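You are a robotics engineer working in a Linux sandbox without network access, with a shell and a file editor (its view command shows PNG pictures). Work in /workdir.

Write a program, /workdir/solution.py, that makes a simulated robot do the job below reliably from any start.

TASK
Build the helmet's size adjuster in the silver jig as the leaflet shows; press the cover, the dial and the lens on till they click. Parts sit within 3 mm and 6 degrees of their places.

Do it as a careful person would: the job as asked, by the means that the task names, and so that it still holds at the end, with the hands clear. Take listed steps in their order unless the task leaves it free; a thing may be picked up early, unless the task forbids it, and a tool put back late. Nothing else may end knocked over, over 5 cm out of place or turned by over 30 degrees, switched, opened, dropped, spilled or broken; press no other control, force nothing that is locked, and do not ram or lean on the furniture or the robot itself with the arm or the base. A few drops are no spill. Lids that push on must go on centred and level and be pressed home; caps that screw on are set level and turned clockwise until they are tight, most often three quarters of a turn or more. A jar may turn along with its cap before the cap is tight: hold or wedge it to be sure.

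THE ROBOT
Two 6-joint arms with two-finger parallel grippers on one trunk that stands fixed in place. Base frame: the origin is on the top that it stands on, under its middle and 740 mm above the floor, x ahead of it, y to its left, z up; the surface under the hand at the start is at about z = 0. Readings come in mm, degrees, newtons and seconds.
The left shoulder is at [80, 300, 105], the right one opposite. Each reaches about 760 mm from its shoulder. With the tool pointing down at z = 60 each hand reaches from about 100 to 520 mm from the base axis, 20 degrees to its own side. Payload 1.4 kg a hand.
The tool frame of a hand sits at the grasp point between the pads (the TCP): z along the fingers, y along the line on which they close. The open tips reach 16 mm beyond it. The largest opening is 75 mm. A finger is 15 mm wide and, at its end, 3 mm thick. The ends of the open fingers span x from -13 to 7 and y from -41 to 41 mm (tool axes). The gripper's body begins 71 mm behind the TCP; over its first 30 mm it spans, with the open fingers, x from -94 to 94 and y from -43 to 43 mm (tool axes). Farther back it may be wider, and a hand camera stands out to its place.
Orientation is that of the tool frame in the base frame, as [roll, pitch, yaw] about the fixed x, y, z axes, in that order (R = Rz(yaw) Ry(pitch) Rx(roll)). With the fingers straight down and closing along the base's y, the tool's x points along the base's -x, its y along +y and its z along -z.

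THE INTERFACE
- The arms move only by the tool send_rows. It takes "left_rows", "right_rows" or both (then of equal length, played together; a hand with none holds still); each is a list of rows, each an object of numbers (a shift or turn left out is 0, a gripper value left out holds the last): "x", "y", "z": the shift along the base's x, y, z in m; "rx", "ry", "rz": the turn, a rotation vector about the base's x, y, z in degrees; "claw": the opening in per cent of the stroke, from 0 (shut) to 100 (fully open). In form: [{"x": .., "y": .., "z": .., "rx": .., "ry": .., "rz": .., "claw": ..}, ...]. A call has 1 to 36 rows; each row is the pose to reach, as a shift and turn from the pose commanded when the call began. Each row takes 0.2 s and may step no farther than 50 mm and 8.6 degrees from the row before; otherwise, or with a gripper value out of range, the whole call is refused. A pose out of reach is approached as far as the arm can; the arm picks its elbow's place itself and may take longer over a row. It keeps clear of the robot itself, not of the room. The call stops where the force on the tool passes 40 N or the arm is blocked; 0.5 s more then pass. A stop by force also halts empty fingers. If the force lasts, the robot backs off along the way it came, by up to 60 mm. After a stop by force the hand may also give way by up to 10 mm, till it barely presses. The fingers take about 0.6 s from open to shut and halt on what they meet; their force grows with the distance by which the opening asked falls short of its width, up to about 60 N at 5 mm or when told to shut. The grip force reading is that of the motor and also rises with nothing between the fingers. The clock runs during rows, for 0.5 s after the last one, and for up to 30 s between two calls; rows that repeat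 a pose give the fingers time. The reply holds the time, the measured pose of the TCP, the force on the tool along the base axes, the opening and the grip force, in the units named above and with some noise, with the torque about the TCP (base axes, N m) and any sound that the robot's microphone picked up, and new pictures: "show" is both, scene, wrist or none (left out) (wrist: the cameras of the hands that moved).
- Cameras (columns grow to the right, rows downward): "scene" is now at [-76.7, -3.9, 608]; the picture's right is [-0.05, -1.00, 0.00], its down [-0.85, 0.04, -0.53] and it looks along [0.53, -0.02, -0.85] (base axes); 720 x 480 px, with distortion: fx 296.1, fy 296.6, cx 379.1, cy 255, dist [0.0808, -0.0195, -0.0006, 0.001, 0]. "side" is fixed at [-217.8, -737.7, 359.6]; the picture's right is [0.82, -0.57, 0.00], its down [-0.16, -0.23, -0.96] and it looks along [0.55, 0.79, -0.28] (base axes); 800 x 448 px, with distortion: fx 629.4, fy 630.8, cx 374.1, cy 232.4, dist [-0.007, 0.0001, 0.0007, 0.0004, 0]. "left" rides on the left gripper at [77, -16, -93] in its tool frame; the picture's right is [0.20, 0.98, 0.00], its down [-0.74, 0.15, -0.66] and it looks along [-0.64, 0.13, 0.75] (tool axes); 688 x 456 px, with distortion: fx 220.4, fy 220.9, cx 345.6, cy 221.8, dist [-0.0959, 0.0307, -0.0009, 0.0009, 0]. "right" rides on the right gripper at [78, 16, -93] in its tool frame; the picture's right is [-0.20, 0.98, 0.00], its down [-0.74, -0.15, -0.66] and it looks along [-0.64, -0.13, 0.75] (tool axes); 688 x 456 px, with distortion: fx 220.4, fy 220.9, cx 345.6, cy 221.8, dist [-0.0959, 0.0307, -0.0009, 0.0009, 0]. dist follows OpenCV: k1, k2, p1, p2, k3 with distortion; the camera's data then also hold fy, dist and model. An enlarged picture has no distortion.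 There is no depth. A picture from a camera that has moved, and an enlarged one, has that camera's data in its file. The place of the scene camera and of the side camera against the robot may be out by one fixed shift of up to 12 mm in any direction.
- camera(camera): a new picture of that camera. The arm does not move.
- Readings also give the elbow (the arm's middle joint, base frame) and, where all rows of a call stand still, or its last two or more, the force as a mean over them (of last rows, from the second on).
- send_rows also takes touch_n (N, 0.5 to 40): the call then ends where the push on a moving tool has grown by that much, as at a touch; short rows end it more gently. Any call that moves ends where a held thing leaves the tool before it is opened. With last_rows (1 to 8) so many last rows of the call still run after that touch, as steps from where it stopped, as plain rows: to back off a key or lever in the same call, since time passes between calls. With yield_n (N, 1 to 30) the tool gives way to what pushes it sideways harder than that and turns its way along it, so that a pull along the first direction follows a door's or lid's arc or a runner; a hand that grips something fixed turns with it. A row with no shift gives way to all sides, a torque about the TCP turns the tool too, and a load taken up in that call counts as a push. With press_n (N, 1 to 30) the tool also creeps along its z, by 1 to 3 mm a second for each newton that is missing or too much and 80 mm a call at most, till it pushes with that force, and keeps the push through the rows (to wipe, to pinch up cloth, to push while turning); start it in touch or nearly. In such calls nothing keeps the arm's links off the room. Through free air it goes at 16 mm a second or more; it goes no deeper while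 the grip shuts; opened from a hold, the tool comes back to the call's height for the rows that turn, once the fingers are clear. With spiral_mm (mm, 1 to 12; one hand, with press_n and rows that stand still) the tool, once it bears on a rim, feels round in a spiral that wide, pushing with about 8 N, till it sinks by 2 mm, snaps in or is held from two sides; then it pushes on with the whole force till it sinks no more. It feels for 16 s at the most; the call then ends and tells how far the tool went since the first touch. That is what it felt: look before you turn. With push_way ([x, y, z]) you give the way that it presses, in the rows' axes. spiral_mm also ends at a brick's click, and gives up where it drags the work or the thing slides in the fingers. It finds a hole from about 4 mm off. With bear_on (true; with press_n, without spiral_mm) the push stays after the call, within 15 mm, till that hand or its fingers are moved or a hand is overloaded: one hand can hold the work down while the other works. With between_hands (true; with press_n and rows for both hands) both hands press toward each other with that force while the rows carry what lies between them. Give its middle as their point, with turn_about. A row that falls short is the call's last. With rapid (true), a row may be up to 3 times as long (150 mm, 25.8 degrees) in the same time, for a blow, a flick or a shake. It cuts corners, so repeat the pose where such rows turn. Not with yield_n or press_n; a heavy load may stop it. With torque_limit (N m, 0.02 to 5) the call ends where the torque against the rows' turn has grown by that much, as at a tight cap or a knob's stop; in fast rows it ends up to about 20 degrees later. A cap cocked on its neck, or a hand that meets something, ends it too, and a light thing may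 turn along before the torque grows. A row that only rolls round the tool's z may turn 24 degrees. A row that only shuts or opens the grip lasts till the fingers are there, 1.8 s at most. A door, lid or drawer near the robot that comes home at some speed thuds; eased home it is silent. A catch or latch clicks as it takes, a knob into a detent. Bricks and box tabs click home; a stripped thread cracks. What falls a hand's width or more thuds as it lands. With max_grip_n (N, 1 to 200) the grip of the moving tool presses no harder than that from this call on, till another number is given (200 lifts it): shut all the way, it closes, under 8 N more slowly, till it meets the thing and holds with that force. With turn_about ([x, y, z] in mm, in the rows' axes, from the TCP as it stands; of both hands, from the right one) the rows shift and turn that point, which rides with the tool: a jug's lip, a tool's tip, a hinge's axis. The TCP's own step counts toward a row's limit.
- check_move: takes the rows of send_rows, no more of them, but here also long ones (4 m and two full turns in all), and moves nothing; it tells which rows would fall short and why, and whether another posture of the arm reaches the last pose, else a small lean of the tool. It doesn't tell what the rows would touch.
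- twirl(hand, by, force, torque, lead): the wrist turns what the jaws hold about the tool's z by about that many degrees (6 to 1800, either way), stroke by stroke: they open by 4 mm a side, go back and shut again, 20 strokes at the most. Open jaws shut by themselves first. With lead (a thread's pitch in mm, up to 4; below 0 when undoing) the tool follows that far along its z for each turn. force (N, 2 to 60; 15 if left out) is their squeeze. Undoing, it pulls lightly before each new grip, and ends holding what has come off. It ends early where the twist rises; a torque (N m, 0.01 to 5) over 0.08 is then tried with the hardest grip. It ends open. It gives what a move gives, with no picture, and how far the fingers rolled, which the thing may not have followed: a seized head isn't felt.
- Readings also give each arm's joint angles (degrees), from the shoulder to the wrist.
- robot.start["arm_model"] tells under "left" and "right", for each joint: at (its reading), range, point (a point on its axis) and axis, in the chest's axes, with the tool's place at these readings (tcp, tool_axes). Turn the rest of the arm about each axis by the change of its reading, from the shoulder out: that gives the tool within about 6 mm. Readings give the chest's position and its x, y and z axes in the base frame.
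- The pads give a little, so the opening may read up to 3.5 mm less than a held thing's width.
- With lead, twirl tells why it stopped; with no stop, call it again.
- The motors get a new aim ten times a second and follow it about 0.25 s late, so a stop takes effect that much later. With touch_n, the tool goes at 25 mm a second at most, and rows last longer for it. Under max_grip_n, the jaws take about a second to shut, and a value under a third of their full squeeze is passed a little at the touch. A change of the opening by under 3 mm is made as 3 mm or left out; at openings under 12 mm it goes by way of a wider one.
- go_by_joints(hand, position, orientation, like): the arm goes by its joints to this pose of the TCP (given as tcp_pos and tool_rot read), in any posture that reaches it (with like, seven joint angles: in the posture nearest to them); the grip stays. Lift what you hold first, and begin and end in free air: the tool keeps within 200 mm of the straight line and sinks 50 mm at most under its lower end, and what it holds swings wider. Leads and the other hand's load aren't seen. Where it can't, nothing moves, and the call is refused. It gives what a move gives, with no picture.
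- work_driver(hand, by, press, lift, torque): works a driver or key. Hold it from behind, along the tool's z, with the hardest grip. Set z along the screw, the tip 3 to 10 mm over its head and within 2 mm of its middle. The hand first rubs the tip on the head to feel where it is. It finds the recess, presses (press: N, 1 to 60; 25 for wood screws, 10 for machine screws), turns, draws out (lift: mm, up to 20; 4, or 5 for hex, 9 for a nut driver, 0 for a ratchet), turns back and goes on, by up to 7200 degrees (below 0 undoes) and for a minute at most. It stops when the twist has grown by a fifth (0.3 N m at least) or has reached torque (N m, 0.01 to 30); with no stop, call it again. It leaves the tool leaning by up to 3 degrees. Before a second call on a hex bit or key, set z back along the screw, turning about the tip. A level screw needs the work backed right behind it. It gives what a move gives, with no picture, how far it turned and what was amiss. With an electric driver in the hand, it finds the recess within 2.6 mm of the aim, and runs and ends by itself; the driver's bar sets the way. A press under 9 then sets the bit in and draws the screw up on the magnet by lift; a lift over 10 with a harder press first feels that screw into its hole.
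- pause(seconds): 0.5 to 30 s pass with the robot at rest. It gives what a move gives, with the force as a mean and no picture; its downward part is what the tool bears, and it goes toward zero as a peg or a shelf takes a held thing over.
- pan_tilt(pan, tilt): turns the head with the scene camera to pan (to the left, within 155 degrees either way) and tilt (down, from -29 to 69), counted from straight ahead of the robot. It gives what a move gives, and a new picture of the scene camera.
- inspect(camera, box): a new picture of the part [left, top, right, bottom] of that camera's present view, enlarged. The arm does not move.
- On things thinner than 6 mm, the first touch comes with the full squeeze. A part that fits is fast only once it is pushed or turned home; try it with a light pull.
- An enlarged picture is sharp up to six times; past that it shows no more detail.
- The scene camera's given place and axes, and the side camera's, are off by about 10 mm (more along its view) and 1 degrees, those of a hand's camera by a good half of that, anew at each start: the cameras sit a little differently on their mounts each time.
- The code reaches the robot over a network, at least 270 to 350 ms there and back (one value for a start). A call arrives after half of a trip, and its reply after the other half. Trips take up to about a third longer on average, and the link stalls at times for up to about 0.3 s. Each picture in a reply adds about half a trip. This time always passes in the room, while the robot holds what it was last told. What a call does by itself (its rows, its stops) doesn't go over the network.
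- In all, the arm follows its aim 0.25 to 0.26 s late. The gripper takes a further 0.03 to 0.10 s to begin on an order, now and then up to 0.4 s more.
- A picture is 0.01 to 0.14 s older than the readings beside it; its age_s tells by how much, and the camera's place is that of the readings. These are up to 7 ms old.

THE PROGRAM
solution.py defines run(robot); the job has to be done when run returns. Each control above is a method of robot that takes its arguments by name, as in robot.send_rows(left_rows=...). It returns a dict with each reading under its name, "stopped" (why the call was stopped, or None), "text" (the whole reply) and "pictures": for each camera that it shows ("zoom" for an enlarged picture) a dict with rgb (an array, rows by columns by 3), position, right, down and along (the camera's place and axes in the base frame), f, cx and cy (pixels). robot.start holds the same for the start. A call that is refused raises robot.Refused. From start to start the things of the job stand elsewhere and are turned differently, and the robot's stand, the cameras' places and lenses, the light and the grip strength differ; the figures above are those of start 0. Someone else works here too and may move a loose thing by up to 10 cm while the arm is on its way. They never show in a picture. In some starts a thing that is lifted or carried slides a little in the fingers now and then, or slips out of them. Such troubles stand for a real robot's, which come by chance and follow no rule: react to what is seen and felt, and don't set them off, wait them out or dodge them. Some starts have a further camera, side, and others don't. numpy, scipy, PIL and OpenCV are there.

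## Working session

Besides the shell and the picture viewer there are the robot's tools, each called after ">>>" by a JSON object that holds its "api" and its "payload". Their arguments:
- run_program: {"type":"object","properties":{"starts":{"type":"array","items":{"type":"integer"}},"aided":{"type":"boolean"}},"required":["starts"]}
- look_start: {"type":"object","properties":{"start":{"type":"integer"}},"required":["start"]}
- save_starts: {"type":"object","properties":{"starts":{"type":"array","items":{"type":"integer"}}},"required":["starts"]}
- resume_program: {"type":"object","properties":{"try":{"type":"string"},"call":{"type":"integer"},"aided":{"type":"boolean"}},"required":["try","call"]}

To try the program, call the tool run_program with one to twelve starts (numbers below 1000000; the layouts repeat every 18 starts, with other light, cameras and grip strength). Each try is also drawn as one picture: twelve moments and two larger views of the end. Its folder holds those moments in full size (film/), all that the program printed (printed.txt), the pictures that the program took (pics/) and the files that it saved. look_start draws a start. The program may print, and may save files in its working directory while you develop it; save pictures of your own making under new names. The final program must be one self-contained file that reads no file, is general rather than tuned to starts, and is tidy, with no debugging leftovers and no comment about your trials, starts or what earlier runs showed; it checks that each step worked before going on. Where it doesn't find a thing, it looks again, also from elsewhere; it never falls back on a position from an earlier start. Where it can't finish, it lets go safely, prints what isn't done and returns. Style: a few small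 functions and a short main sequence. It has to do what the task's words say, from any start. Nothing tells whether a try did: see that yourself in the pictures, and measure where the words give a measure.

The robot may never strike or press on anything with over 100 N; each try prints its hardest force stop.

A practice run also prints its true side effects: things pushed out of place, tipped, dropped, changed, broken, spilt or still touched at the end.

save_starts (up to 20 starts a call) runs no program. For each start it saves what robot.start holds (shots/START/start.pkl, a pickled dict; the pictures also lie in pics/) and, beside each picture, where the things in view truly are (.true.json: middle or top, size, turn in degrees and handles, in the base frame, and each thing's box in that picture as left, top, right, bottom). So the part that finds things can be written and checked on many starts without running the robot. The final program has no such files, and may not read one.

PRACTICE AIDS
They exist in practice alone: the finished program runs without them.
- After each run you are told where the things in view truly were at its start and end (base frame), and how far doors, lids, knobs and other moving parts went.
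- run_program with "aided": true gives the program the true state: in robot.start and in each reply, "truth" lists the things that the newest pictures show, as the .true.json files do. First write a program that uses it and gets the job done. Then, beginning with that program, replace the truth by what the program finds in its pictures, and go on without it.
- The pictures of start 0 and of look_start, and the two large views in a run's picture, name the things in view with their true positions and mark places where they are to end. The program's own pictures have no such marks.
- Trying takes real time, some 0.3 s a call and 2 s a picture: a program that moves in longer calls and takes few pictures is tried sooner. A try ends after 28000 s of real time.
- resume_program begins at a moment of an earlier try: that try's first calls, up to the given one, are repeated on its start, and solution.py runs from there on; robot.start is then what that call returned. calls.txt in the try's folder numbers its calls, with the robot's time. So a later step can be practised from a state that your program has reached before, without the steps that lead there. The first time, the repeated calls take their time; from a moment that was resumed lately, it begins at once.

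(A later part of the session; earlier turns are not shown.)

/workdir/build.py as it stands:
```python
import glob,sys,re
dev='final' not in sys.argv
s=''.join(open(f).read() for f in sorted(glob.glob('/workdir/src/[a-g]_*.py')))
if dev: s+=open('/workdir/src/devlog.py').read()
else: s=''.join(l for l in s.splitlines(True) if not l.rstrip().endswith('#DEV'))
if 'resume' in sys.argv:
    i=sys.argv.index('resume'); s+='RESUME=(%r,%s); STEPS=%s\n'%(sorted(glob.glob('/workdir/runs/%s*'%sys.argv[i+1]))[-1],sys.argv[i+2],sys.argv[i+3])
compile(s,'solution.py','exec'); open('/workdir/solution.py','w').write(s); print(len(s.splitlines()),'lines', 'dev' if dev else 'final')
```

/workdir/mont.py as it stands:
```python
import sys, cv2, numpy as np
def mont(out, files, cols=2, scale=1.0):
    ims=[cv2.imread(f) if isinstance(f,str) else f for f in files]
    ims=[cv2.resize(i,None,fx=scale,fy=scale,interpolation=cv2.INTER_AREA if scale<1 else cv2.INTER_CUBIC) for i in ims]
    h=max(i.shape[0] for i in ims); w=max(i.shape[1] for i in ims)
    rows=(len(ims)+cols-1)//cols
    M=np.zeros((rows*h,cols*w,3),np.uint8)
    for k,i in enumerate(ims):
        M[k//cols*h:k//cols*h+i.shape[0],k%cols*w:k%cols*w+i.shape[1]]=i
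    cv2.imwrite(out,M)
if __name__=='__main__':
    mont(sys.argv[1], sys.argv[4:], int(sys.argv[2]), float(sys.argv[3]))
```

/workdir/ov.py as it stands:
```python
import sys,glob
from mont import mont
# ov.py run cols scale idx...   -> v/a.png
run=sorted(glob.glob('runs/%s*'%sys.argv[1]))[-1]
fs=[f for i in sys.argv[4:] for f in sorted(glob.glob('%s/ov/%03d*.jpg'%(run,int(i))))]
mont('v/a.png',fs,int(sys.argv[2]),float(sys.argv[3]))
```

View /workdir/v/a.png

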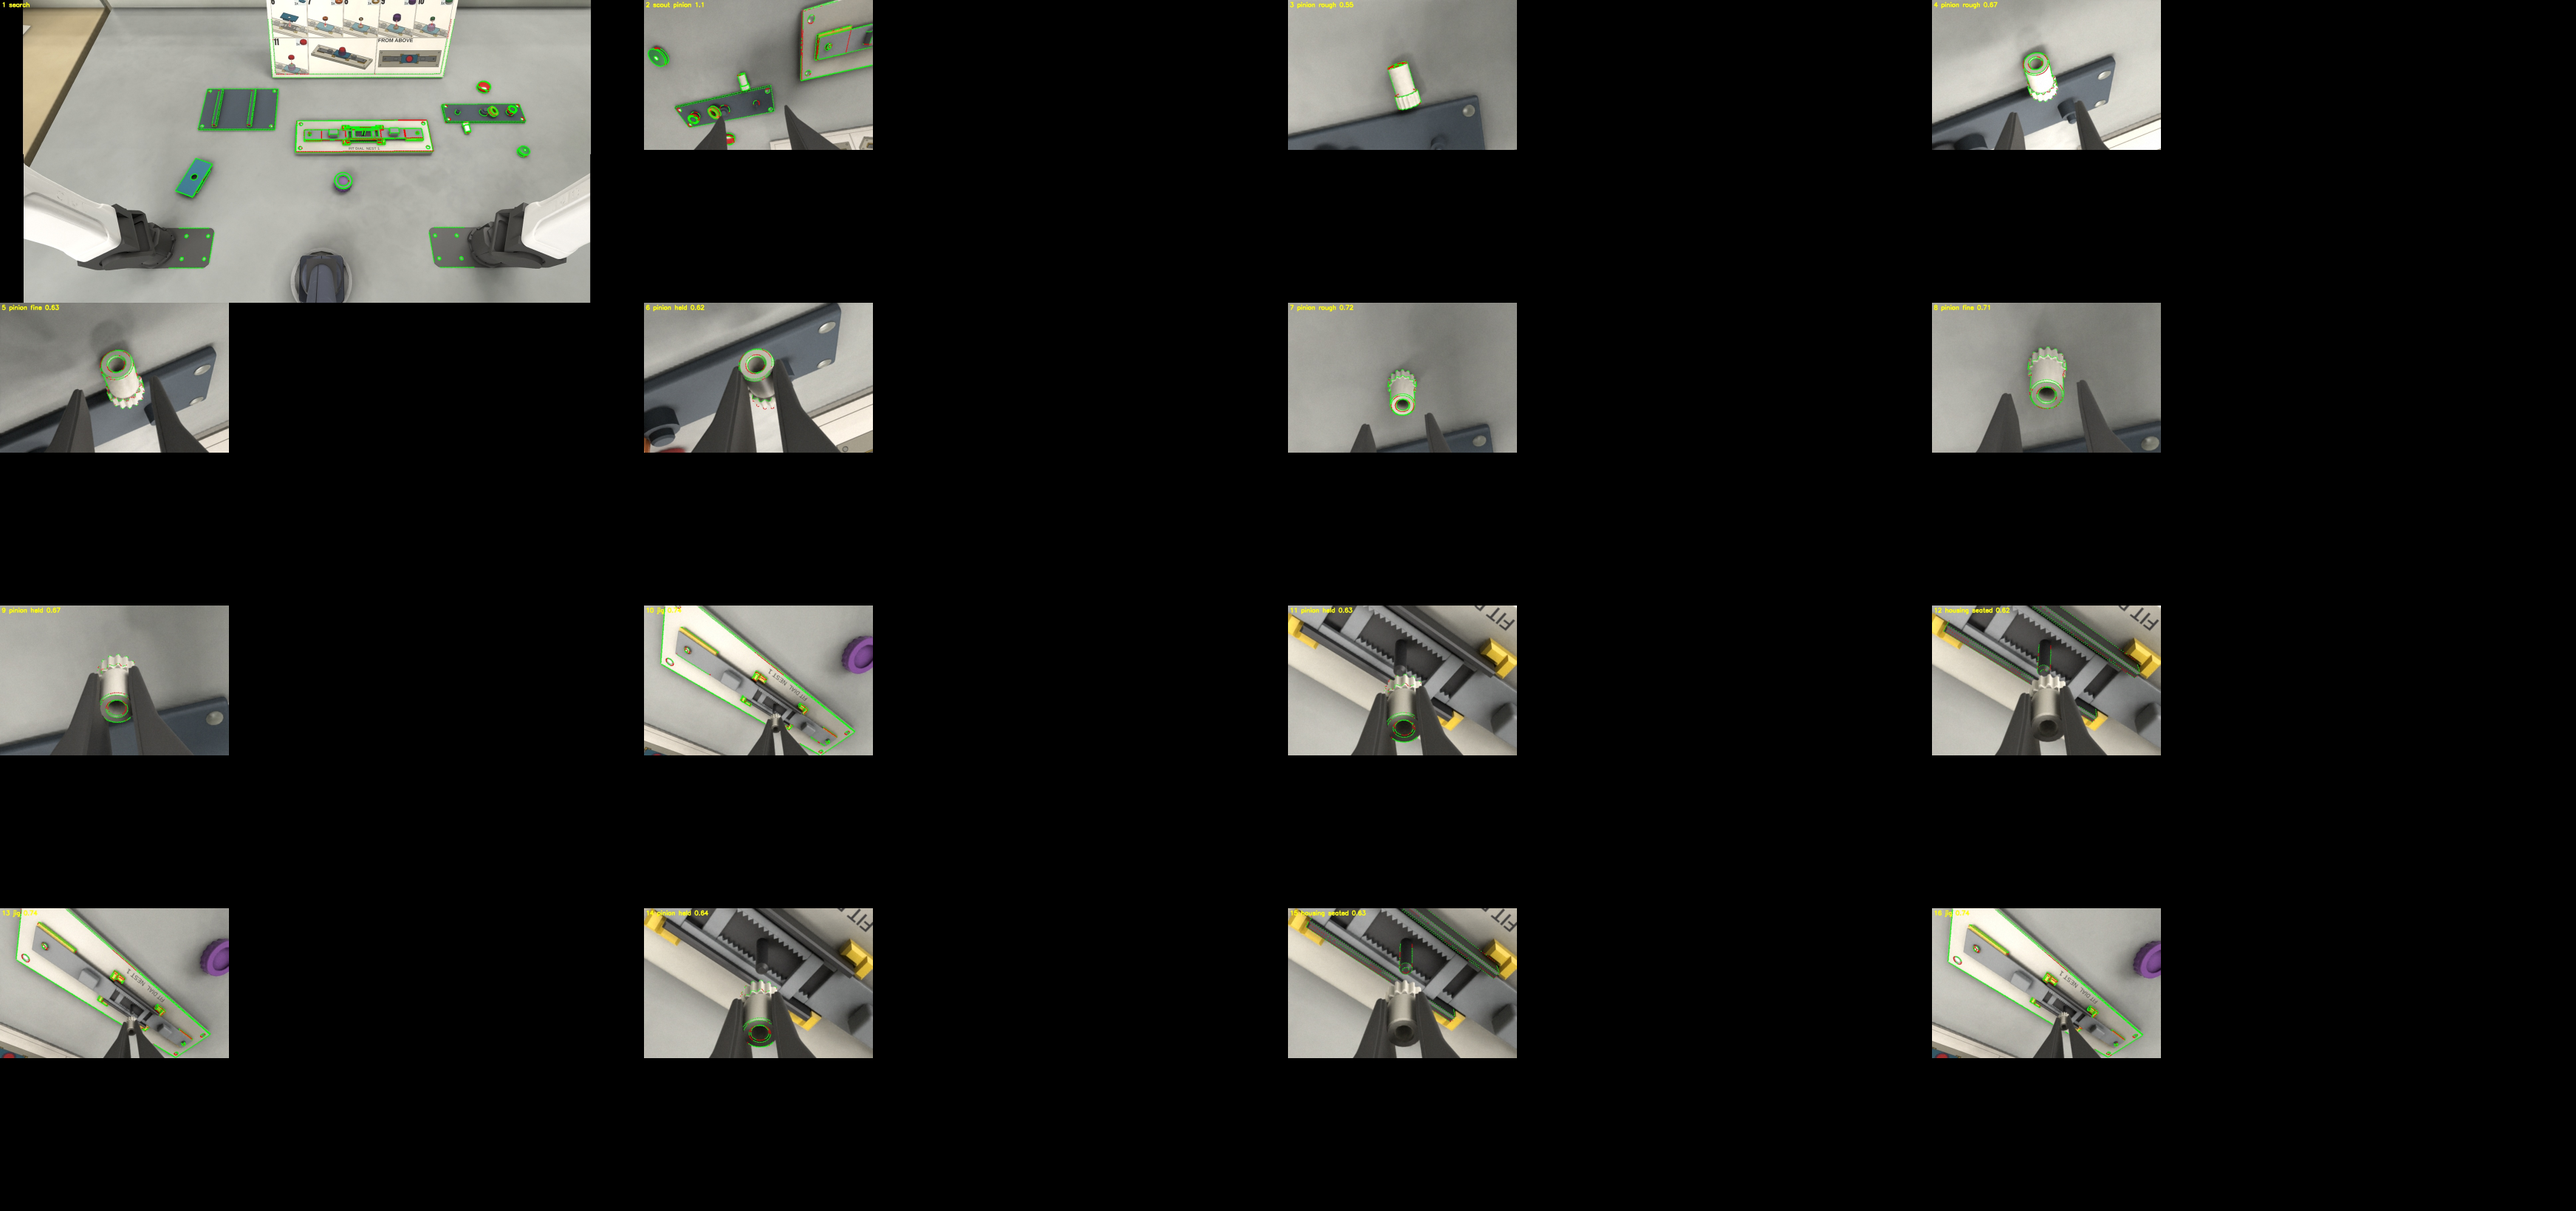

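```bash
cd /workdir && sed -n '/== housing/,/== left/p' runs/022_start72/log.txt | cut -c1-150 | sed -e 's/  */ /g; s/\[ /[/g' | head -40; grep -h "grasp" runs/022_*/log.txt | sed -e 's/  */ /g; s/\[ /[/g' | awk -F'[][]' '{split($4,f,", "); if (f[3]>4.5 || f[1]>5 || f[1]<-5|| f[2]>5 || f[2]<-5) print}' 
```

```text
== housing t=11
 snapshot call 9
 plan housing left cost 25 tilt 0 lean 0 room 2.0 [-27.1 321.2 79.7 0.4 -0.1 -61.1]
 go room 60 [-0.9 2.1 1.0 0.0 -0.1 0.2] F [-5.2, 4.4, -2.4] open 74.9
 calibrate left 0.95 [4.2 2.4 -2.4 0.0 -0.5 -0.2]
 #2 jig 0.74 [-0.6 -9.7 1.3 -1.7 -1.5 -2.5] at [339.9 -49.7 1.3] tilt 2
 error left [0.8 1.8 -0.5 2.3 0.1 1.7]
 go room 26 [0.7 -1.4 -0.8 0.0 0.2 -0.0] F [3.7, -2.7, 1.1] open 42.8
 #3 housing rough 0.66 [1.6 1.6 0.6 1.1 -1.1 -0.4] at [344.7 199.6 0.2] tilt 1
 #4 housing fine 0.68 [-0.5 -0.8 0.2 0.4 -0.9 -0.2] at [344.2 198.8 0.4] tilt 2
 grasp [0.4 0.6 8.1 0.8 -1.0 -0.0] F [-0.7, -1.9, 11.3] open 42.8
TROUBLE the fingers don't get round the housing
 go room 42 [-1.8 2.5 1.7 0.7 0.4 -0.2] F [-1.9, 2.7, 1.1] open 51.1
 stand 0.91 [-3.2 6.9 -12.5 0.3 -0.1 0.4]
 #5 search leaflet 4.9 (546,-19,-0 t1); jig 5.5 (341,-40,0 t0); rail tray 5.1 (420,239,-2 t1); peg tray 5.6 (403,-319,0 t1); housing 2.0 (343,198,-0 
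 snapshot call 29
 plan housing left cost 27 tilt 8 lean 8 room 2.5 [-16.5 296.1 85.1 2.9 7.6 108.2]
 go room 26 [-0.5 -3.9 2.0 -0.5 0.1 0.1] F [-3.5, 2.3, -1.8] open 42.8
 #6 housing rough 0.58 [-1.4 3.1 -0.5 0.2 -0.1 -0.3] at [341.6 201.1 -0.9] tilt 0
 #7 housing fine 0.67 [0.9 0.7 -0.4 0.2 -0.1 0.1] at [342.6 201.8 -1.3] tilt 1
 grasp [2.9 -1.9 2.0 -0.6 -0.8 -0.3] F [0.0, -2.3, 7.4] open 42.8
TROUBLE the fingers don't get round the housing
 go room 31 [0.1 0.9 1.7 0.6 -0.3 0.4] F [-0.6, 1.3, -1.5] open 50.0
 stand 0.91 [-3.2 6.8 -12.5 0.3 -0.1 0.4]
 #8 search leaflet 4.9 (546,-19,-1 t1); jig 5.5 (341,-40,0 t0); rail tray 5.1 (420,239,-2 t1); peg tray 5.6 (403,-319,0 t1); housing 1.9 (343,198,-0 
 snapshot call 50
 plan housing left cost 46 tilt 0 lean 0 room 2.1 [-27.1 321.2 79.8 0.4 -0.1 -61.1]
 go room 26 [-0.4 0.1 3.4 -0.4 0.0 0.1] F [-1.8, 0.6, -0.5] open 42.8
 #9 housing rough 0.65 [1.3 1.8 0.1 1.3 -1.5 -0.6] at [344.4 199.7 -0.3] tilt 2
 #10 housing fine 0.69 [-0.2 -1.3 0.5 0.2 -0.3 -0.1] at [344.1 198.4 0.2] tilt 2
 grasp [-0.3 0.4 1.5 0.0 -0.1 -0.1] F [-1.9, 0.1, 6.4] open 42.8
 shut F [0.1, -0.2, 5.2] open 31.0
 #11 housing held 0.67 [-0.2 0.2 -0.3 0.3 1.4 -1.0] at [344.2 198.9 17.1] tilt 2
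 seating 6 None
 go room 38 [0.2 1.4 1.0 0.4 0.0 -0.1] F [3.8, -5.2, 1.0] open 31.0
 #12 jig 0.71 [0.1 -3.6 2.1 0.7 -0.0 -0.1] at [340.6 -43.6 2.1] tilt 1
 #13 housing held 0.65 [-0.0 -0.1 -0.1 -0.0 0.1 0.0] at [341.3 -35.7 33.2] tilt 1
 #14 jig 0.69 [0.2 1.3 0.2 0.2 0.2 0.1] at [340.7 -38.7 0.2] tilt 0
 #15 housing held 0.65 [0.0 -0.1 -0.0 0.2 0.0 0.1] at [341.1 -43.0 35.4] tilt 0
 probe [0.0 0.0 0.0]
 grasp [0.4 -0.7 1.0 -0.3 -0.8 -0.3] F [-0.9, -2.7, 6.0] open 35.1
 grasp [6.8 -14.2 22.1 -1.3 -3.0 -1.4] F [-2.9, -5.9, 25.8] open 22.0
 grasp [0.2 0.5 -0.1 0.2 -0.2 -0.1] F [-9.0, 1.7, -1.2] open 49.9
 grasp [0.4 0.6 8.1 0.8 -1.0 -0.0] F [-0.7, -1.9, 11.3] open 42.8
 grasp [2.9 -1.9 2.0 -0.6 -0.8 -0.3] F [0.0, -2.3, 7.4] open 42.8
 grasp [-0.3 0.4 1.5 0.0 -0.1 -0.1] F [-1.9, 0.1, 6.4] open 42.8
 grasp [1.8 -8.5 14.5 -0.6 -0.9 -0.8] F [-1.0, -4.6, 9.4] open 22.0
 grasp [4.0 -8.4 12.7 -1.8 -1.2 -0.1] F [0.6, -3.0, 12.8] open 22.4
 grasp [5.4 -9.2 10.6 -1.5 -1.4 -0.3] F [-2.4, -2.4, 11.0] open 22.2
 grasp [3.0 -9.2 11.0 -1.3 -1.3 -0.2] F [1.1, -3.5, 14.0] open 22.0
 grasp [1.4 -7.9 9.4 -1.3 0.6 0.0] F [-0.2, -3.5, 11.1] open 22.0
 grasp [2.3 -7.6 7.6 -1.1 0.5 -0.2] F [2.2, -3.9, 7.8] open 22.4
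```

```bash
cd /workdir && sed -e 's/  */ /g; s/\[ /[/g' runs/022_start72/trace.txt | awk '$1>=14 && $1<=22 || $1>=31 && $1<=42' | cut -c1-200; python ov.py 022_start72 3 0.6 3 4 7
```

```text
15 l 3 ask [-0.2 2.2 -18.5 1.1 -1.2 -0.4] went [-0.6 3.3 -17.6 0.8 -1.3 -0.4] at [347.7 193.2 44.6] F [0.2, -0.5, 0.6] M [0.02, 0.0, 0.02] J [28.3, 11.8, 0.0, 110.1, 55.5, 91.0, -62.8] op 42.8 
17 l 3 ask [-0.2 -1.6 -22.4 0.7 -0.8 -0.1] went [0.5 -0.8 -15.8 1.0 -1.5 -0.2] at [348.2 192.4 28.8] F [-0.3, -0.9, 4.3] M [-0.04, -0.12, -0.03] J [29.2, 12.5, 0.0, 113.4, 50.8, 92.6, -62.3] op 42.8 
18 l 2 ask [-0.8 -0.8 -9.5 -0.0 0.0 -0.0] went [-0.2 -0.1 -1.4 0.5 -0.3 0.1] at [348.0 192.3 27.4] F [-0.7, -1.9, 11.3] M [0.04, -0.12, 0.02] J [29.5, 12.6, 0.0, 113.7, 50.4, 93.3, -61.8] op 42.8 
19 l 3 ask [0.0 0.0 7.9 0.0 0.0 0.0] went [-0.1 -0.1 0.5 -0.0 -0.1 -0.1] at [347.9 192.2 27.9] F [-0.8, -1.0, 4.6] M [0.07, -0.04, 0.0] J [29.6, 12.4, 0.0, 113.7, 50.4, 93.3, -61.8] op 42.8 
20 l 3 ask [0.0 0.0 3.2 0.0 0.0 0.0] went [0.1 0.2 0.3 -0.0 -0.0 0.1] at [348.0 192.4 28.2] F [-2.3, 0.0, 2.1] M [0.03, -0.04, -0.01] J [29.5, 12.4, 0.0, 113.7, 50.4, 93.3, -61.9] op 42.8 
21 l 3 ask [0.0 0.0 0.0 0.0 0.0 0.0] went [-1.8 0.3 -0.1 0.1 0.5 0.0] at [346.2 192.7 28.1] F [-2.5, 0.5, 1.5] M [0.02, -0.11, 0.01] J [29.5, 12.5, 0.0, 113.6, 51.0, 93.1, -61.7] op 50.8 
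22 l 3 ask [-1.2 -1.4 31.9 -0.0 0.0 -0.0] went [0.7 -2.5 24.1 -0.3 0.4 -0.1] at [346.9 190.2 52.2] F [-0.2, 0.0, -1.0] M [-0.01, -0.06, 0.01] J [29.7, 11.2, 0.0, 109.3, 56.7, 92.8, -61.7] op 51.1 
32 l 3 ask [-0.9 10.0 -22.4 0.1 -0.0 0.0] went [0.3 8.9 -20.8 -0.1 -0.4 0.2] at [345.1 188.5 45.7] F [-0.3, -0.3, 0.9] M [-0.02, 0.03, 0.03] J [17.3, 7.2, 0.0, 114.3, 58.6, 96.9, 106.7] op 42.8 
33 l 2 ask [-1.3 1.2 -1.5 0.0 -0.0 0.0] went [-1.9 0.4 -2.5 0.1 0.2 0.0] at [343.2 188.9 43.2] F [0.5, 0.8, -0.2] M [-0.02, 0.01, -0.03] J [17.2, 7.2, 0.0, 114.9, 58.3, 96.9, 106.7] op 42.8 
35 l 3 ask [1.4 4.3 -21.1 1.0 -0.2 -0.4] went [2.7 4.1 -18.5 0.7 -0.5 -0.5] at [345.9 193.0 24.7] F [-1.2, -0.9, 2.0] M [0.03, -0.01, -0.01] J [16.9, 8.7, 0.0, 117.6, 53.7, 97.8, 105.8] op 42.8 
36 l 2 ask [-1.4 0.8 -5.5 0.0 -0.0 0.0] went [2.0 -1.5 -2.5 -0.5 -0.8 -0.1] at [347.9 191.5 22.2] F [0.6, -0.9, 4.5] M [0.1, -0.04, 0.0] J [16.9, 8.7, 0.0, 118.3, 52.1, 97.6, 105.7] op 42.8 
37 l 2 ask [-3.3 2.2 -3.0 0.8 1.1 0.2] went [-0.4 -0.2 -0.3 0.1 0.1 0.2] at [347.5 191.3 21.9] F [-0.3, 0.0, 3.8] M [0.02, -0.11, -0.04] J [17.0, 8.7, 0.0, 118.3, 52.2, 97.6, 106.0] op 42.8 
38 l 2 ask [-2.9 2.4 -2.7 0.7 1.0 -0.0] went [-0.7 0.5 -0.6 0.2 0.5 -0.2] at [346.8 191.8 21.3] F [-4.4, 0.5, 5.5] M [0.02, -0.15, -0.09] J [17.0, 9.0, 0.0, 118.1, 52.6, 97.7, 105.8] op 42.8 
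39 l 2 ask [-2.3 2.0 -2.0 0.0 -0.0 0.0] went [0.7 -0.1 0.0 -0.1 -0.3 -0.1] at [347.5 191.7 21.3] F [0.0, -2.3, 7.4] M [0.13, -0.1, -0.06] J [16.9, 8.9, 0.0, 118.2, 52.3, 97.7, 105.6] op 42.8 
40 l 3 ask [0.0 0.0 5.2 0.0 0.0 0.0] went [-1.0 0.3 0.3 0.1 0.2 0.0] at [346.5 192.0 21.6] F [-0.4, -2.2, 4.0] M [0.07, -0.03, -0.04] J [16.9, 8.9, 0.0, 118.2, 52.6, 97.6, 105.6] op 42.8 
41 l 3 ask [0.0 0.0 2.8 0.0 0.0 0.0] went [-0.2 0.1 0.1 0.0 0.0 0.0] at [346.3 192.1 21.7] F [0.2, -1.6, 2.1] M [0.01, -0.06, -0.08] J [16.9, 8.9, 0.0, 118.2, 52.6, 97.6, 105.6] op 42.8 
42 l 3 ask [0.0 0.0 0.0 0.0 0.0 0.0] went [-1.8 -0.1 0.2 -0.1 0.6 -0.1] at [344.5 192.0 21.9] F [-0.2, -1.6, 2.3] M [0.07, -0.09, -0.06] J [16.9, 8.9, 0.0, 118.2, 53.1, 97.4, 105.6] op 50.0 
```

View /workdir/v/a.png

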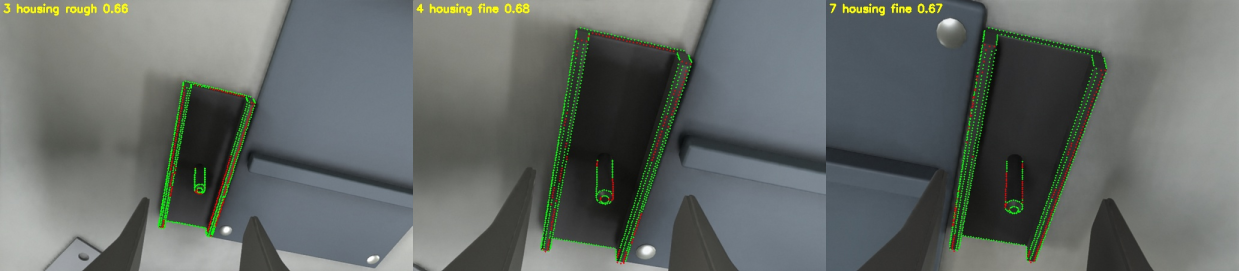

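```bash
cd /workdir && python build.py && df -h . | tail -1 && du -sh runs && cat t27.py
```

```text
1713 lines dev
/dev/vda        252G   11G   71G  14% /
9.0G	runs
import glob,re,sys
import numpy as np
for run in sorted(f for p in sys.argv[1:] for f in glob.glob('runs/%s*'%p)):
    L=open(run+'/log.txt').read()
    g=[(np.hypot(*map(float,m.group(3).split()[:2])),m.group(1),m.group(2)) for m in re.finditer(r'#\d+ ([a-z ]+) rough ([\d.]+) \[([^\]]*)\]',L)]
    sh={}
    for m in re.finditer(r'#\d+ ([a-z ]+?) (rough|fine|held|seated) ([\d.]+)',L): sh.setdefault(m.group(2),[]).append((float(m.group(3)),m.group(1)))
    jig=[float(x) for x in re.findall(r'#\d+ jig ([\d.]+)',L)]
    print(run[5:],'maxgap',['%.0f %s %s'%x for x in sorted(g)[::-1][:2]],'| jig %.2f'%min(jig),'|',' '.join('%s %.2f %s'%(k,*min(v)) for k,v in sh.items()),'| cal',re.findall(r'calibrate \w+ ([\d.]+)',L),'probes',L.count('  probe')-L.count('=='),'wring',L.count('wring'),'DOUBT',L.count('DOUBT'),'scouts',L.count(' scout '),'-50:',L.count('room -50'))
```

>>> {"api": "run_program", "payload": {"starts": [137,155,173,191,73,77,78,79,81,82,84,85]}}

```text
start 137: the program ran to its end; ended at 924 s after 531 calls; force stops 0; side effects: none; picture: runs/024_start137/film.png
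truly, at the start (base frame, mm): adjuster housing middle [519.0, 191.0, 13.0], turned -102.0 degrees; toothed band middle [181.0, -150.0, 14.0], turned 19.0 degrees; toothed band middle [189.0, 159.0, 7.0], turned 101.0 degrees; pinion middle [313.0, -322.0, 7.0], turned -85.0 degrees; ratchet ring middle [352.0, -388.0, 14.0], turned -86.0 degrees; brass spacer middle [355.0, -430.0, 17.0], turned -90.0 degrees; lamp board middle [255.0, -429.0, 5.0], turned 113.0 degrees; adjuster cover middle [195.0, 256.0, 5.0], turned 160.0 degrees; ribbed dial middle [183.0, -43.0, 10.0], turned -114.0 degrees; lamp lens middle [431.0, -391.0, 6.0], turned 166.0 degrees; leaflet middle [559.0, -90.0, 133.0], turned -90.0 degrees
truly, at the end (base frame, mm): adjuster housing middle [290.0, -90.0, 25.0], turned -90.0 degrees; toothed band middle [290.0, -40.0, 22.0], turned -90.0 degrees; toothed band middle [290.0, -140.0, 25.0], turned 91.0 degrees; pinion middle [290.0, -91.0, 27.0], turned -164.0 degrees; ratchet ring middle [290.0, -91.0, 30.0], turned -120.0 degrees; brass spacer middle [290.0, -91.0, 36.0], turned 47.0 degrees; lamp board middle [289.0, -90.0, 47.0], turned 179.0 degrees; adjuster cover middle [290.0, -90.0, 21.0], turned 90.0 degrees; ribbed dial middle [290.0, -90.0, 36.0], turned -136.0 degrees; lamp lens middle [290.0, -90.0, 52.0], turned -80.0 degrees
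The size adjuster is built.

start 155: the program ran to its end; ended at 882 s after 507 calls; force stops 0; side effects: none; picture: runs/024_start155/film.png
truly, at the start (base frame, mm): adjuster housing middle [519.0, 191.0, 13.0], turned -102.0 degrees; toothed band middle [181.0, -150.0, 14.0], turned 19.0 degrees; toothed band middle [189.0, 159.0, 7.0], turned 101.0 degrees; pinion middle [313.0, -322.0, 7.0], turned -85.0 degrees; ratchet ring middle [352.0, -388.0, 14.0], turned -86.0 degrees; brass spacer middle [355.0, -430.0, 17.0], turned -90.0 degrees; lamp board middle [255.0, -429.0, 5.0], turned 113.0 degrees; adjuster cover middle [195.0, 256.0, 5.0], turned 160.0 degrees; ribbed dial middle [183.0, -43.0, 10.0], turned -114.0 degrees; lamp lens middle [431.0, -391.0, 6.0], turned 166.0 degrees; leaflet middle [559.0, -90.0, 133.0], turned -90.0 degrees
truly, at the end (base frame, mm): adjuster housing middle [290.0, -90.0, 25.0], turned -90.0 degrees; toothed band middle [291.0, -39.0, 22.0], turned -90.0 degrees; toothed band middle [291.0, -141.0, 25.0], turned 90.0 degrees; pinion middle [291.0, -91.0, 27.0], turned 152.0 degrees; ratchet ring middle [291.0, -91.0, 30.0], turned 13.0 degrees; brass spacer middle [291.0, -90.0, 36.0], turned -95.0 degrees; lamp board middle [291.0, -91.0, 47.0], turned -170.0 degrees; adjuster cover middle [290.0, -90.0, 21.0], turned 90.0 degrees; ribbed dial middle [290.0, -90.0, 36.0], turned -134.0 degrees; lamp lens middle [290.0, -90.0, 52.0], turned -61.0 degrees
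Trying again, as the fingers don't get round the pinion.
The size adjuster is built.

start 173: the program ran to its end; ended at 964 s after 565 calls; force stops 0; side effects: none; picture: runs/024_start173/film.png
truly, at the start (base frame, mm): adjuster housing middle [519.0, 191.0, 13.0], turned -102.0 degrees; toothed band middle [181.0, -150.0, 14.0], turned 19.0 degrees; toothed band middle [189.0, 159.0, 7.0], turned 101.0 degrees; pinion middle [313.0, -322.0, 7.0], turned -85.0 degrees; ratchet ring middle [352.0, -388.0, 14.0], turned -86.0 degrees; brass spacer middle [355.0, -430.0, 17.0], turned -90.0 degrees; lamp board middle [255.0, -429.0, 5.0], turned 113.0 degrees; adjuster cover middle [195.0, 256.0, 5.0], turned 160.0 degrees; ribbed dial middle [183.0, -43.0, 10.0], turned -114.0 degrees; lamp lens middle [431.0, -391.0, 6.0], turned 166.0 degrees; leaflet middle [559.0, -90.0, 133.0], turned -90.0 degrees
truly, at the end (base frame, mm): adjuster housing middle [290.0, -90.0, 25.0], turned -90.0 degrees; toothed band middle [291.0, -40.0, 22.0], turned -90.0 degrees; toothed band middle [290.0, -141.0, 25.0], turned 90.0 degrees; pinion middle [290.0, -90.0, 27.0], turned -147.0 degrees; ratchet ring middle [290.0, -90.0, 30.0], turned 28.0 degrees; brass spacer middle [290.0, -91.0, 36.0], turned -94.0 degrees; lamp board middle [290.0, -91.0, 47.0], turned -177.0 degrees; adjuster cover middle [290.0, -90.0, 21.0], turned 90.0 degrees; ribbed dial middle [290.0, -90.0, 36.0], turned -126.0 degrees; lamp lens middle [290.0, -90.0, 52.0], turned -142.0 degrees
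Trying again, as the right band isn't where it seemed to be.
The size adjuster is built.

start 191: the program ran to its end; ended at 866 s after 518 calls; force stops 0; side effects: none; picture: runs/024_start191/film.png
truly, at the start (base frame, mm): adjuster housing middle [519.0, 191.0, 13.0], turned -102.0 degrees; toothed band middle [181.0, -150.0, 14.0], turned 19.0 degrees; toothed band middle [189.0, 159.0, 7.0], turned 101.0 degrees; pinion middle [313.0, -322.0, 7.0], turned -85.0 degrees; ratchet ring middle [352.0, -388.0, 14.0], turned -86.0 degrees; brass spacer middle [355.0, -430.0, 17.0], turned -90.0 degrees; lamp board middle [255.0, -429.0, 5.0], turned 113.0 degrees; adjuster cover middle [195.0, 256.0, 5.0], turned 160.0 degrees; ribbed dial middle [183.0, -43.0, 10.0], turned -114.0 degrees; lamp lens middle [431.0, -391.0, 6.0], turned 166.0 degrees; leaflet middle [559.0, -90.0, 133.0], turned -90.0 degrees
truly, at the end (base frame, mm): adjuster housing middle [290.0, -90.0, 25.0], turned -90.0 degrees; toothed band middle [291.0, -40.0, 22.0], turned -90.0 degrees; toothed band middle [290.0, -141.0, 25.0], turned 90.0 degrees; pinion middle [291.0, -91.0, 27.0], turned -150.0 degrees; ratchet ring middle [291.0, -91.0, 30.0], turned 16.0 degrees; brass spacer middle [291.0, -90.0, 36.0], turned -84.0 degrees; lamp board middle [290.0, -90.0, 47.0], turned -157.0 degrees; adjuster cover middle [290.0, -90.0, 21.0], turned 90.0 degrees; ribbed dial middle [290.0, -90.0, 36.0], turned -130.0 degrees; lamp lens middle [290.0, -90.0, 52.0], turned -75.0 degrees
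The size adjuster is built.

start 73: the program ran to its end; ended at 714 s after 450 calls; force stops 0; side effects: none; picture: runs/024_start73/film.png
truly, at the start (base frame, mm): adjuster housing middle [462.0, 68.0, 13.0], turned -89.0 degrees; toothed band middle [268.0, 406.0, 7.0], turned 136.0 degrees; toothed band middle [215.0, 250.0, 7.0], turned 146.0 degrees; pinion middle [276.0, -56.0, 12.0], turned 160.0 degrees; ratchet ring middle [402.0, -233.0, 10.0], turned -91.0 degrees; brass spacer middle [405.0, -330.0, 17.0], turned -90.0 degrees; lamp board middle [142.0, -152.0, 5.0], turned -148.0 degrees; adjuster cover middle [585.0, 257.0, 5.0], turned 144.0 degrees; ribbed dial middle [460.0, -166.0, 10.0], turned -58.0 degrees; lamp lens middle [475.0, -234.0, 6.0], turned -58.0 degrees; leaflet middle [625.0, -61.0, 133.0], turned -86.0 degrees
truly, at the end (base frame, mm): adjuster housing middle [340.0, 10.0, 25.0], turned -90.0 degrees; toothed band middle [341.0, -40.0, 25.0], turned 90.0 degrees; toothed band middle [340.0, 61.0, 22.0], turned -90.0 degrees; pinion middle [340.0, 10.0, 27.0], turned 88.0 degrees; lamp board middle [340.0, 10.0, 47.0], turned 94.0 degrees; adjuster cover middle [340.0, 10.0, 21.0], turned 90.0 degrees; ribbed dial middle [340.0, 10.0, 36.0], turned -106.0 degrees; lamp lens middle [340.0, 10.0, 52.0], turned -107.0 degrees
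The size adjuster is built.

start 77: the program ran to its end; ended at 751 s after 480 calls; force stops 0; side effects: none; picture: runs/024_start77/film.png
truly, at the start (base frame, mm): adjuster housing middle [186.0, 381.0, 13.0], turned 109.0 degrees; toothed band middle [466.0, 376.0, 19.0], turned 75.0 degrees; toothed band middle [245.0, 82.0, 7.0], turned 105.0 degrees; pinion middle [411.0, 50.0, 12.0], turned -120.0 degrees; ratchet ring middle [409.0, -202.0, 14.0], turned -94.0 degrees; brass spacer middle [405.0, -280.0, 17.0], turned -90.0 degrees; lamp board middle [418.0, -64.0, 5.0], turned -134.0 degrees; adjuster cover middle [291.0, 430.0, 5.0], turned -146.0 degrees; ribbed dial middle [253.0, -275.0, 10.0], turned 62.0 degrees; lamp lens middle [223.0, -203.0, 6.0], turned 83.0 degrees; leaflet middle [618.0, 0.0, 133.0], turned -101.0 degrees
truly, at the end (base frame, mm): adjuster housing middle [340.0, 60.0, 25.0], turned -90.0 degrees; toothed band middle [340.0, 11.0, 25.0], turned 89.0 degrees; toothed band middle [340.0, 110.0, 22.0], turned -89.0 degrees; pinion middle [340.0, 60.0, 27.0], turned 158.0 degrees; ratchet ring middle [340.0, 60.0, 30.0], turned -106.0 degrees; brass spacer middle [340.0, 60.0, 36.0], turned 161.0 degrees; lamp board middle [340.0, 60.0, 47.0], turned -11.0 degrees; adjuster cover middle [340.0, 60.0, 21.0], turned 90.0 degrees; ribbed dial middle [340.0, 60.0, 36.0], turned 16.0 degrees; lamp lens middle [340.0, 60.0, 52.0], turned -130.0 degrees
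The size adjuster is built.

start 78: the program ran to its end; ended at 744 s after 473 calls; force stops 0; side effects: none; picture: runs/024_start78/film.png
truly, at the start (base frame, mm): adjuster housing middle [86.0, 452.0, 13.0], turned 34.0 degrees; toothed band middle [163.0, 163.0, 14.0], turned 69.0 degrees; toothed band middle [400.0, 453.0, 17.0], turned -34.0 degrees; pinion middle [417.0, 113.0, 12.0], turned -112.0 degrees; ratchet ring middle [354.0, -129.0, 10.0], turned -88.0 degrees; brass spacer middle [355.0, -230.0, 17.0], turned -90.0 degrees; lamp board middle [207.0, 28.0, 5.0], turned -59.0 degrees; adjuster cover middle [167.0, 223.0, 5.0], turned 77.0 degrees; ribbed dial middle [166.0, -132.0, 10.0], turned -66.0 degrees; lamp lens middle [209.0, -54.0, 6.0], turned 141.0 degrees; leaflet middle [602.0, 160.0, 133.0], turned -90.0 degrees
truly, at the end (base frame, mm): adjuster housing middle [290.0, 110.0, 25.0], turned -90.0 degrees; toothed band middle [291.0, 161.0, 22.0], turned -90.0 degrees; toothed band middle [290.0, 60.0, 25.0], turned 90.0 degrees; pinion middle [290.0, 111.0, 27.0], turned -45.0 degrees; ratchet ring middle [290.0, 111.0, 30.0], turned -160.0 degrees; brass spacer middle [290.0, 110.0, 36.0], turned 117.0 degrees; lamp board middle [290.0, 110.0, 47.0], turned -41.0 degrees; adjuster cover middle [290.0, 110.0, 21.0], turned 90.0 degrees; ribbed dial middle [290.0, 110.0, 36.0], turned -135.0 degrees; lamp lens middle [290.0, 110.0, 52.0], turned 168.0 degrees
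The size adjuster is built.

start 79: the program ran to its end; ended at 794 s after 485 calls; force stops 0; side effects: none; picture: runs/024_start79/film.png
truly, at the start (base frame, mm): adjuster housing middle [172.0, 89.0, 13.0], turned -93.0 degrees; toothed band middle [194.0, 301.0, 12.0], turned 100.0 degrees; toothed band middle [393.0, 243.0, 11.0], turned -54.0 degrees; pinion middle [335.0, 86.0, 24.0], turned -83.0 degrees; ratchet ring middle [406.0, -180.0, 10.0], turned -97.0 degrees; brass spacer middle [405.0, -280.0, 17.0], turned -90.0 degrees; lamp board middle [502.0, -150.0, 5.0], turned 90.0 degrees; adjuster cover middle [212.0, 410.0, 5.0], turned -90.0 degrees; ribbed dial middle [144.0, -218.0, 10.0], turned 39.0 degrees; lamp lens middle [446.0, 75.0, 6.0], turned 67.0 degrees; leaflet middle [632.0, 106.0, 133.0], turned -84.0 degrees
truly, at the end (base frame, mm): adjuster housing middle [340.0, 60.0, 25.0], turned -90.0 degrees; toothed band middle [341.0, 10.0, 25.0], turned 90.0 degrees; toothed band middle [341.0, 110.0, 22.0], turned -90.0 degrees; pinion middle [340.0, 59.0, 27.0], turned -93.0 degrees; ratchet ring middle [340.0, 59.0, 30.0], turned -17.0 degrees; brass spacer middle [341.0, 59.0, 36.0], turned -117.0 degrees; lamp board middle [340.0, 59.0, 47.0], turned -28.0 degrees; adjuster cover middle [340.0, 60.0, 21.0], turned 90.0 degrees; ribbed dial middle [340.0, 60.0, 36.0], turned -39.0 degrees; lamp lens middle [340.0, 60.0, 52.0], turned 129.0 degrees
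The size adjuster is built.

start 81: the program ran to its end; ended at 731 s after 455 calls; force stops 0; side effects: none; picture: runs/024_start81/film.png
truly, at the start (base frame, mm): adjuster housing middle [140.0, 180.0, 13.0], turned 61.0 degrees; toothed band middle [372.0, 40.0, 21.0], turned -173.0 degrees; toothed band middle [517.0, 247.0, 14.0], turned -30.0 degrees; pinion middle [240.0, -73.0, 12.0], turned -52.0 degrees; ratchet ring middle [405.0, -320.0, 18.0], turned -90.0 degrees; brass spacer middle [405.0, -380.0, 17.0], turned -90.0 degrees; lamp board middle [265.0, -26.0, 5.0], turned 92.0 degrees; adjuster cover middle [170.0, -32.0, 5.0], turned -62.0 degrees; ribbed dial middle [163.0, -125.0, 10.0], turned 76.0 degrees; lamp lens middle [335.0, -213.0, 6.0], turned -35.0 degrees; leaflet middle [600.0, -77.0, 133.0], turned -98.0 degrees
truly, at the end (base frame, mm): adjuster housing middle [340.0, -40.0, 25.0], turned 90.0 degrees; toothed band middle [340.0, 10.0, 22.0], turned -90.0 degrees; toothed band middle [340.0, -91.0, 25.0], turned 90.0 degrees; pinion middle [340.0, -40.0, 27.0], turned 2.0 degrees; ratchet ring middle [340.0, -40.0, 30.0], turned -122.0 degrees; brass spacer middle [339.0, -40.0, 36.0], turned -67.0 degrees; lamp board middle [340.0, -39.0, 47.0], turned 151.0 degrees; adjuster cover middle [340.0, -40.0, 21.0], turned -90.0 degrees; ribbed dial middle [340.0, -40.0, 36.0], turned -17.0 degrees; lamp lens middle [340.0, -40.0, 52.0], turned 89.0 degrees
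The size adjuster is built.

start 82: the program ran to its end; ended at 697 s after 422 calls; force stops 0; side effects: none; picture: runs/024_start82/film.png
truly, at the start (base frame, mm): adjuster housing middle [347.0, 62.0, 13.0], turned 116.0 degrees; toothed band middle [182.0, 35.0, 16.0], turned 67.0 degrees; toothed band middle [366.0, 266.0, 19.0], turned -79.0 degrees; pinion middle [375.0, -398.0, 12.0], turned 6.0 degrees; ratchet ring middle [305.0, -270.0, 18.0], turned -90.0 degrees; brass spacer middle [305.0, -330.0, 17.0], turned -90.0 degrees; lamp board middle [426.0, -401.0, 5.0], turned 167.0 degrees; adjuster cover middle [123.0, 53.0, 5.0], turned -6.0 degrees; ribbed dial middle [60.0, -111.0, 10.0], turned 57.0 degrees; lamp lens middle [209.0, -205.0, 6.0], turned -13.0 degrees; leaflet middle [494.0, -124.0, 133.0], turned -91.0 degrees
truly, at the end (base frame, mm): adjuster housing middle [240.0, 10.0, 25.0], turned 90.0 degrees; toothed band middle [241.0, 61.0, 22.0], turned -90.0 degrees; toothed band middle [241.0, -40.0, 25.0], turned 90.0 degrees; pinion middle [241.0, 10.0, 27.0], turned 93.0 degrees; ratchet ring middle [241.0, 10.0, 30.0], turned 11.0 degrees; brass spacer middle [241.0, 10.0, 36.0], turned -3.0 degrees; lamp board middle [241.0, 10.0, 47.0], turned -119.0 degrees; adjuster cover middle [240.0, 10.0, 21.0], turned -90.0 degrees; ribbed dial middle [240.0, 10.0, 36.0], turned 60.0 degrees; lamp lens middle [240.0, 10.0, 52.0], turned -26.0 degrees
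The size adjuster is built.

start 84: the program ran to its end; ended at 801 s after 497 calls; force stops 0; side effects: none; picture: runs/024_start84/film.png
truly, at the start (base frame, mm): adjuster housing middle [450.0, 62.0, 13.0], turned -133.0 degrees; toothed band middle [286.0, 303.0, 7.0], turned -147.0 degrees; toothed band middle [233.0, -34.0, 7.0], turned 124.0 degrees; pinion middle [231.0, -240.0, 12.0], turned -160.0 degrees; ratchet ring middle [405.0, -270.0, 18.0], turned -94.0 degrees; brass spacer middle [405.0, -330.0, 17.0], turned -90.0 degrees; lamp board middle [356.0, -365.0, 5.0], turned 52.0 degrees; adjuster cover middle [590.0, 258.0, 5.0], turned 55.0 degrees; ribbed dial middle [302.0, -328.0, 10.0], turned 69.0 degrees; lamp lens middle [478.0, -321.0, 6.0], turned -25.0 degrees; leaflet middle [631.0, -107.0, 133.0], turned -85.0 degrees
truly, at the end (base frame, mm): adjuster housing middle [340.0, 10.0, 25.0], turned -90.0 degrees; toothed band middle [341.0, -40.0, 25.0], turned 90.0 degrees; toothed band middle [341.0, 60.0, 22.0], turned -90.0 degrees; pinion middle [341.0, 11.0, 27.0], turned -58.0 degrees; ratchet ring middle [341.0, 10.0, 30.0], turned -122.0 degrees; brass spacer middle [340.0, 11.0, 36.0], turned -40.0 degrees; lamp board middle [341.0, 11.0, 47.0], turned -164.0 degrees; adjuster cover middle [340.0, 10.0, 21.0], turned 90.0 degrees; ribbed dial middle [340.0, 10.0, 36.0], turned -165.0 degrees; lamp lens middle [340.0, 10.0, 52.0], turned 115.0 degrees
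The size adjuster is built.

start 85: the program ran to its end; ended at 708 s after 446 calls; force stops 0; side effects: none; picture: runs/024_start85/film.png
truly, at the start (base frame, mm): adjuster housing middle [221.0, 117.0, 13.0], turned 112.0 degrees; toothed band middle [169.0, 234.0, 7.0], turned -178.0 degrees; toothed band middle [367.0, 290.0, 7.0], turned -14.0 degrees; pinion middle [134.0, -98.0, 12.0], turned -39.0 degrees; ratchet ring middle [305.0, -370.0, 18.0], turned -90.0 degrees; brass spacer middle [305.0, -430.0, 17.0], turned -90.0 degrees; lamp board middle [394.0, -139.0, 5.0], turned -100.0 degrees; adjuster cover middle [125.0, 60.0, 5.0], turned -31.0 degrees; ribbed dial middle [173.0, -489.0, 10.0], turned -168.0 degrees; lamp lens middle [235.0, -289.0, 6.0], turned -11.0 degrees; leaflet middle [541.0, -82.0, 133.0], turned -87.0 degrees
truly, at the end (base frame, mm): adjuster housing middle [240.0, -90.0, 25.0], turned 90.0 degrees; toothed band middle [241.0, -39.0, 22.0], turned -90.0 degrees; toothed band middle [240.0, -140.0, 25.0], turned 90.0 degrees; pinion middle [240.0, -90.0, 27.0], turned -59.0 degrees; ratchet ring middle [240.0, -90.0, 30.0], turned -16.0 degrees; brass spacer middle [241.0, -90.0, 36.0], turned 2.0 degrees; lamp board middle [240.0, -91.0, 47.0], turned -110.0 degrees; adjuster cover middle [240.0, -90.0, 21.0], turned -90.0 degrees; ribbed dial middle [240.0, -90.0, 36.0], turned -66.0 degrees; lamp lens middle [240.0, -90.0, 52.0], turned -11.0 degrees
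The size adjuster is built.
```

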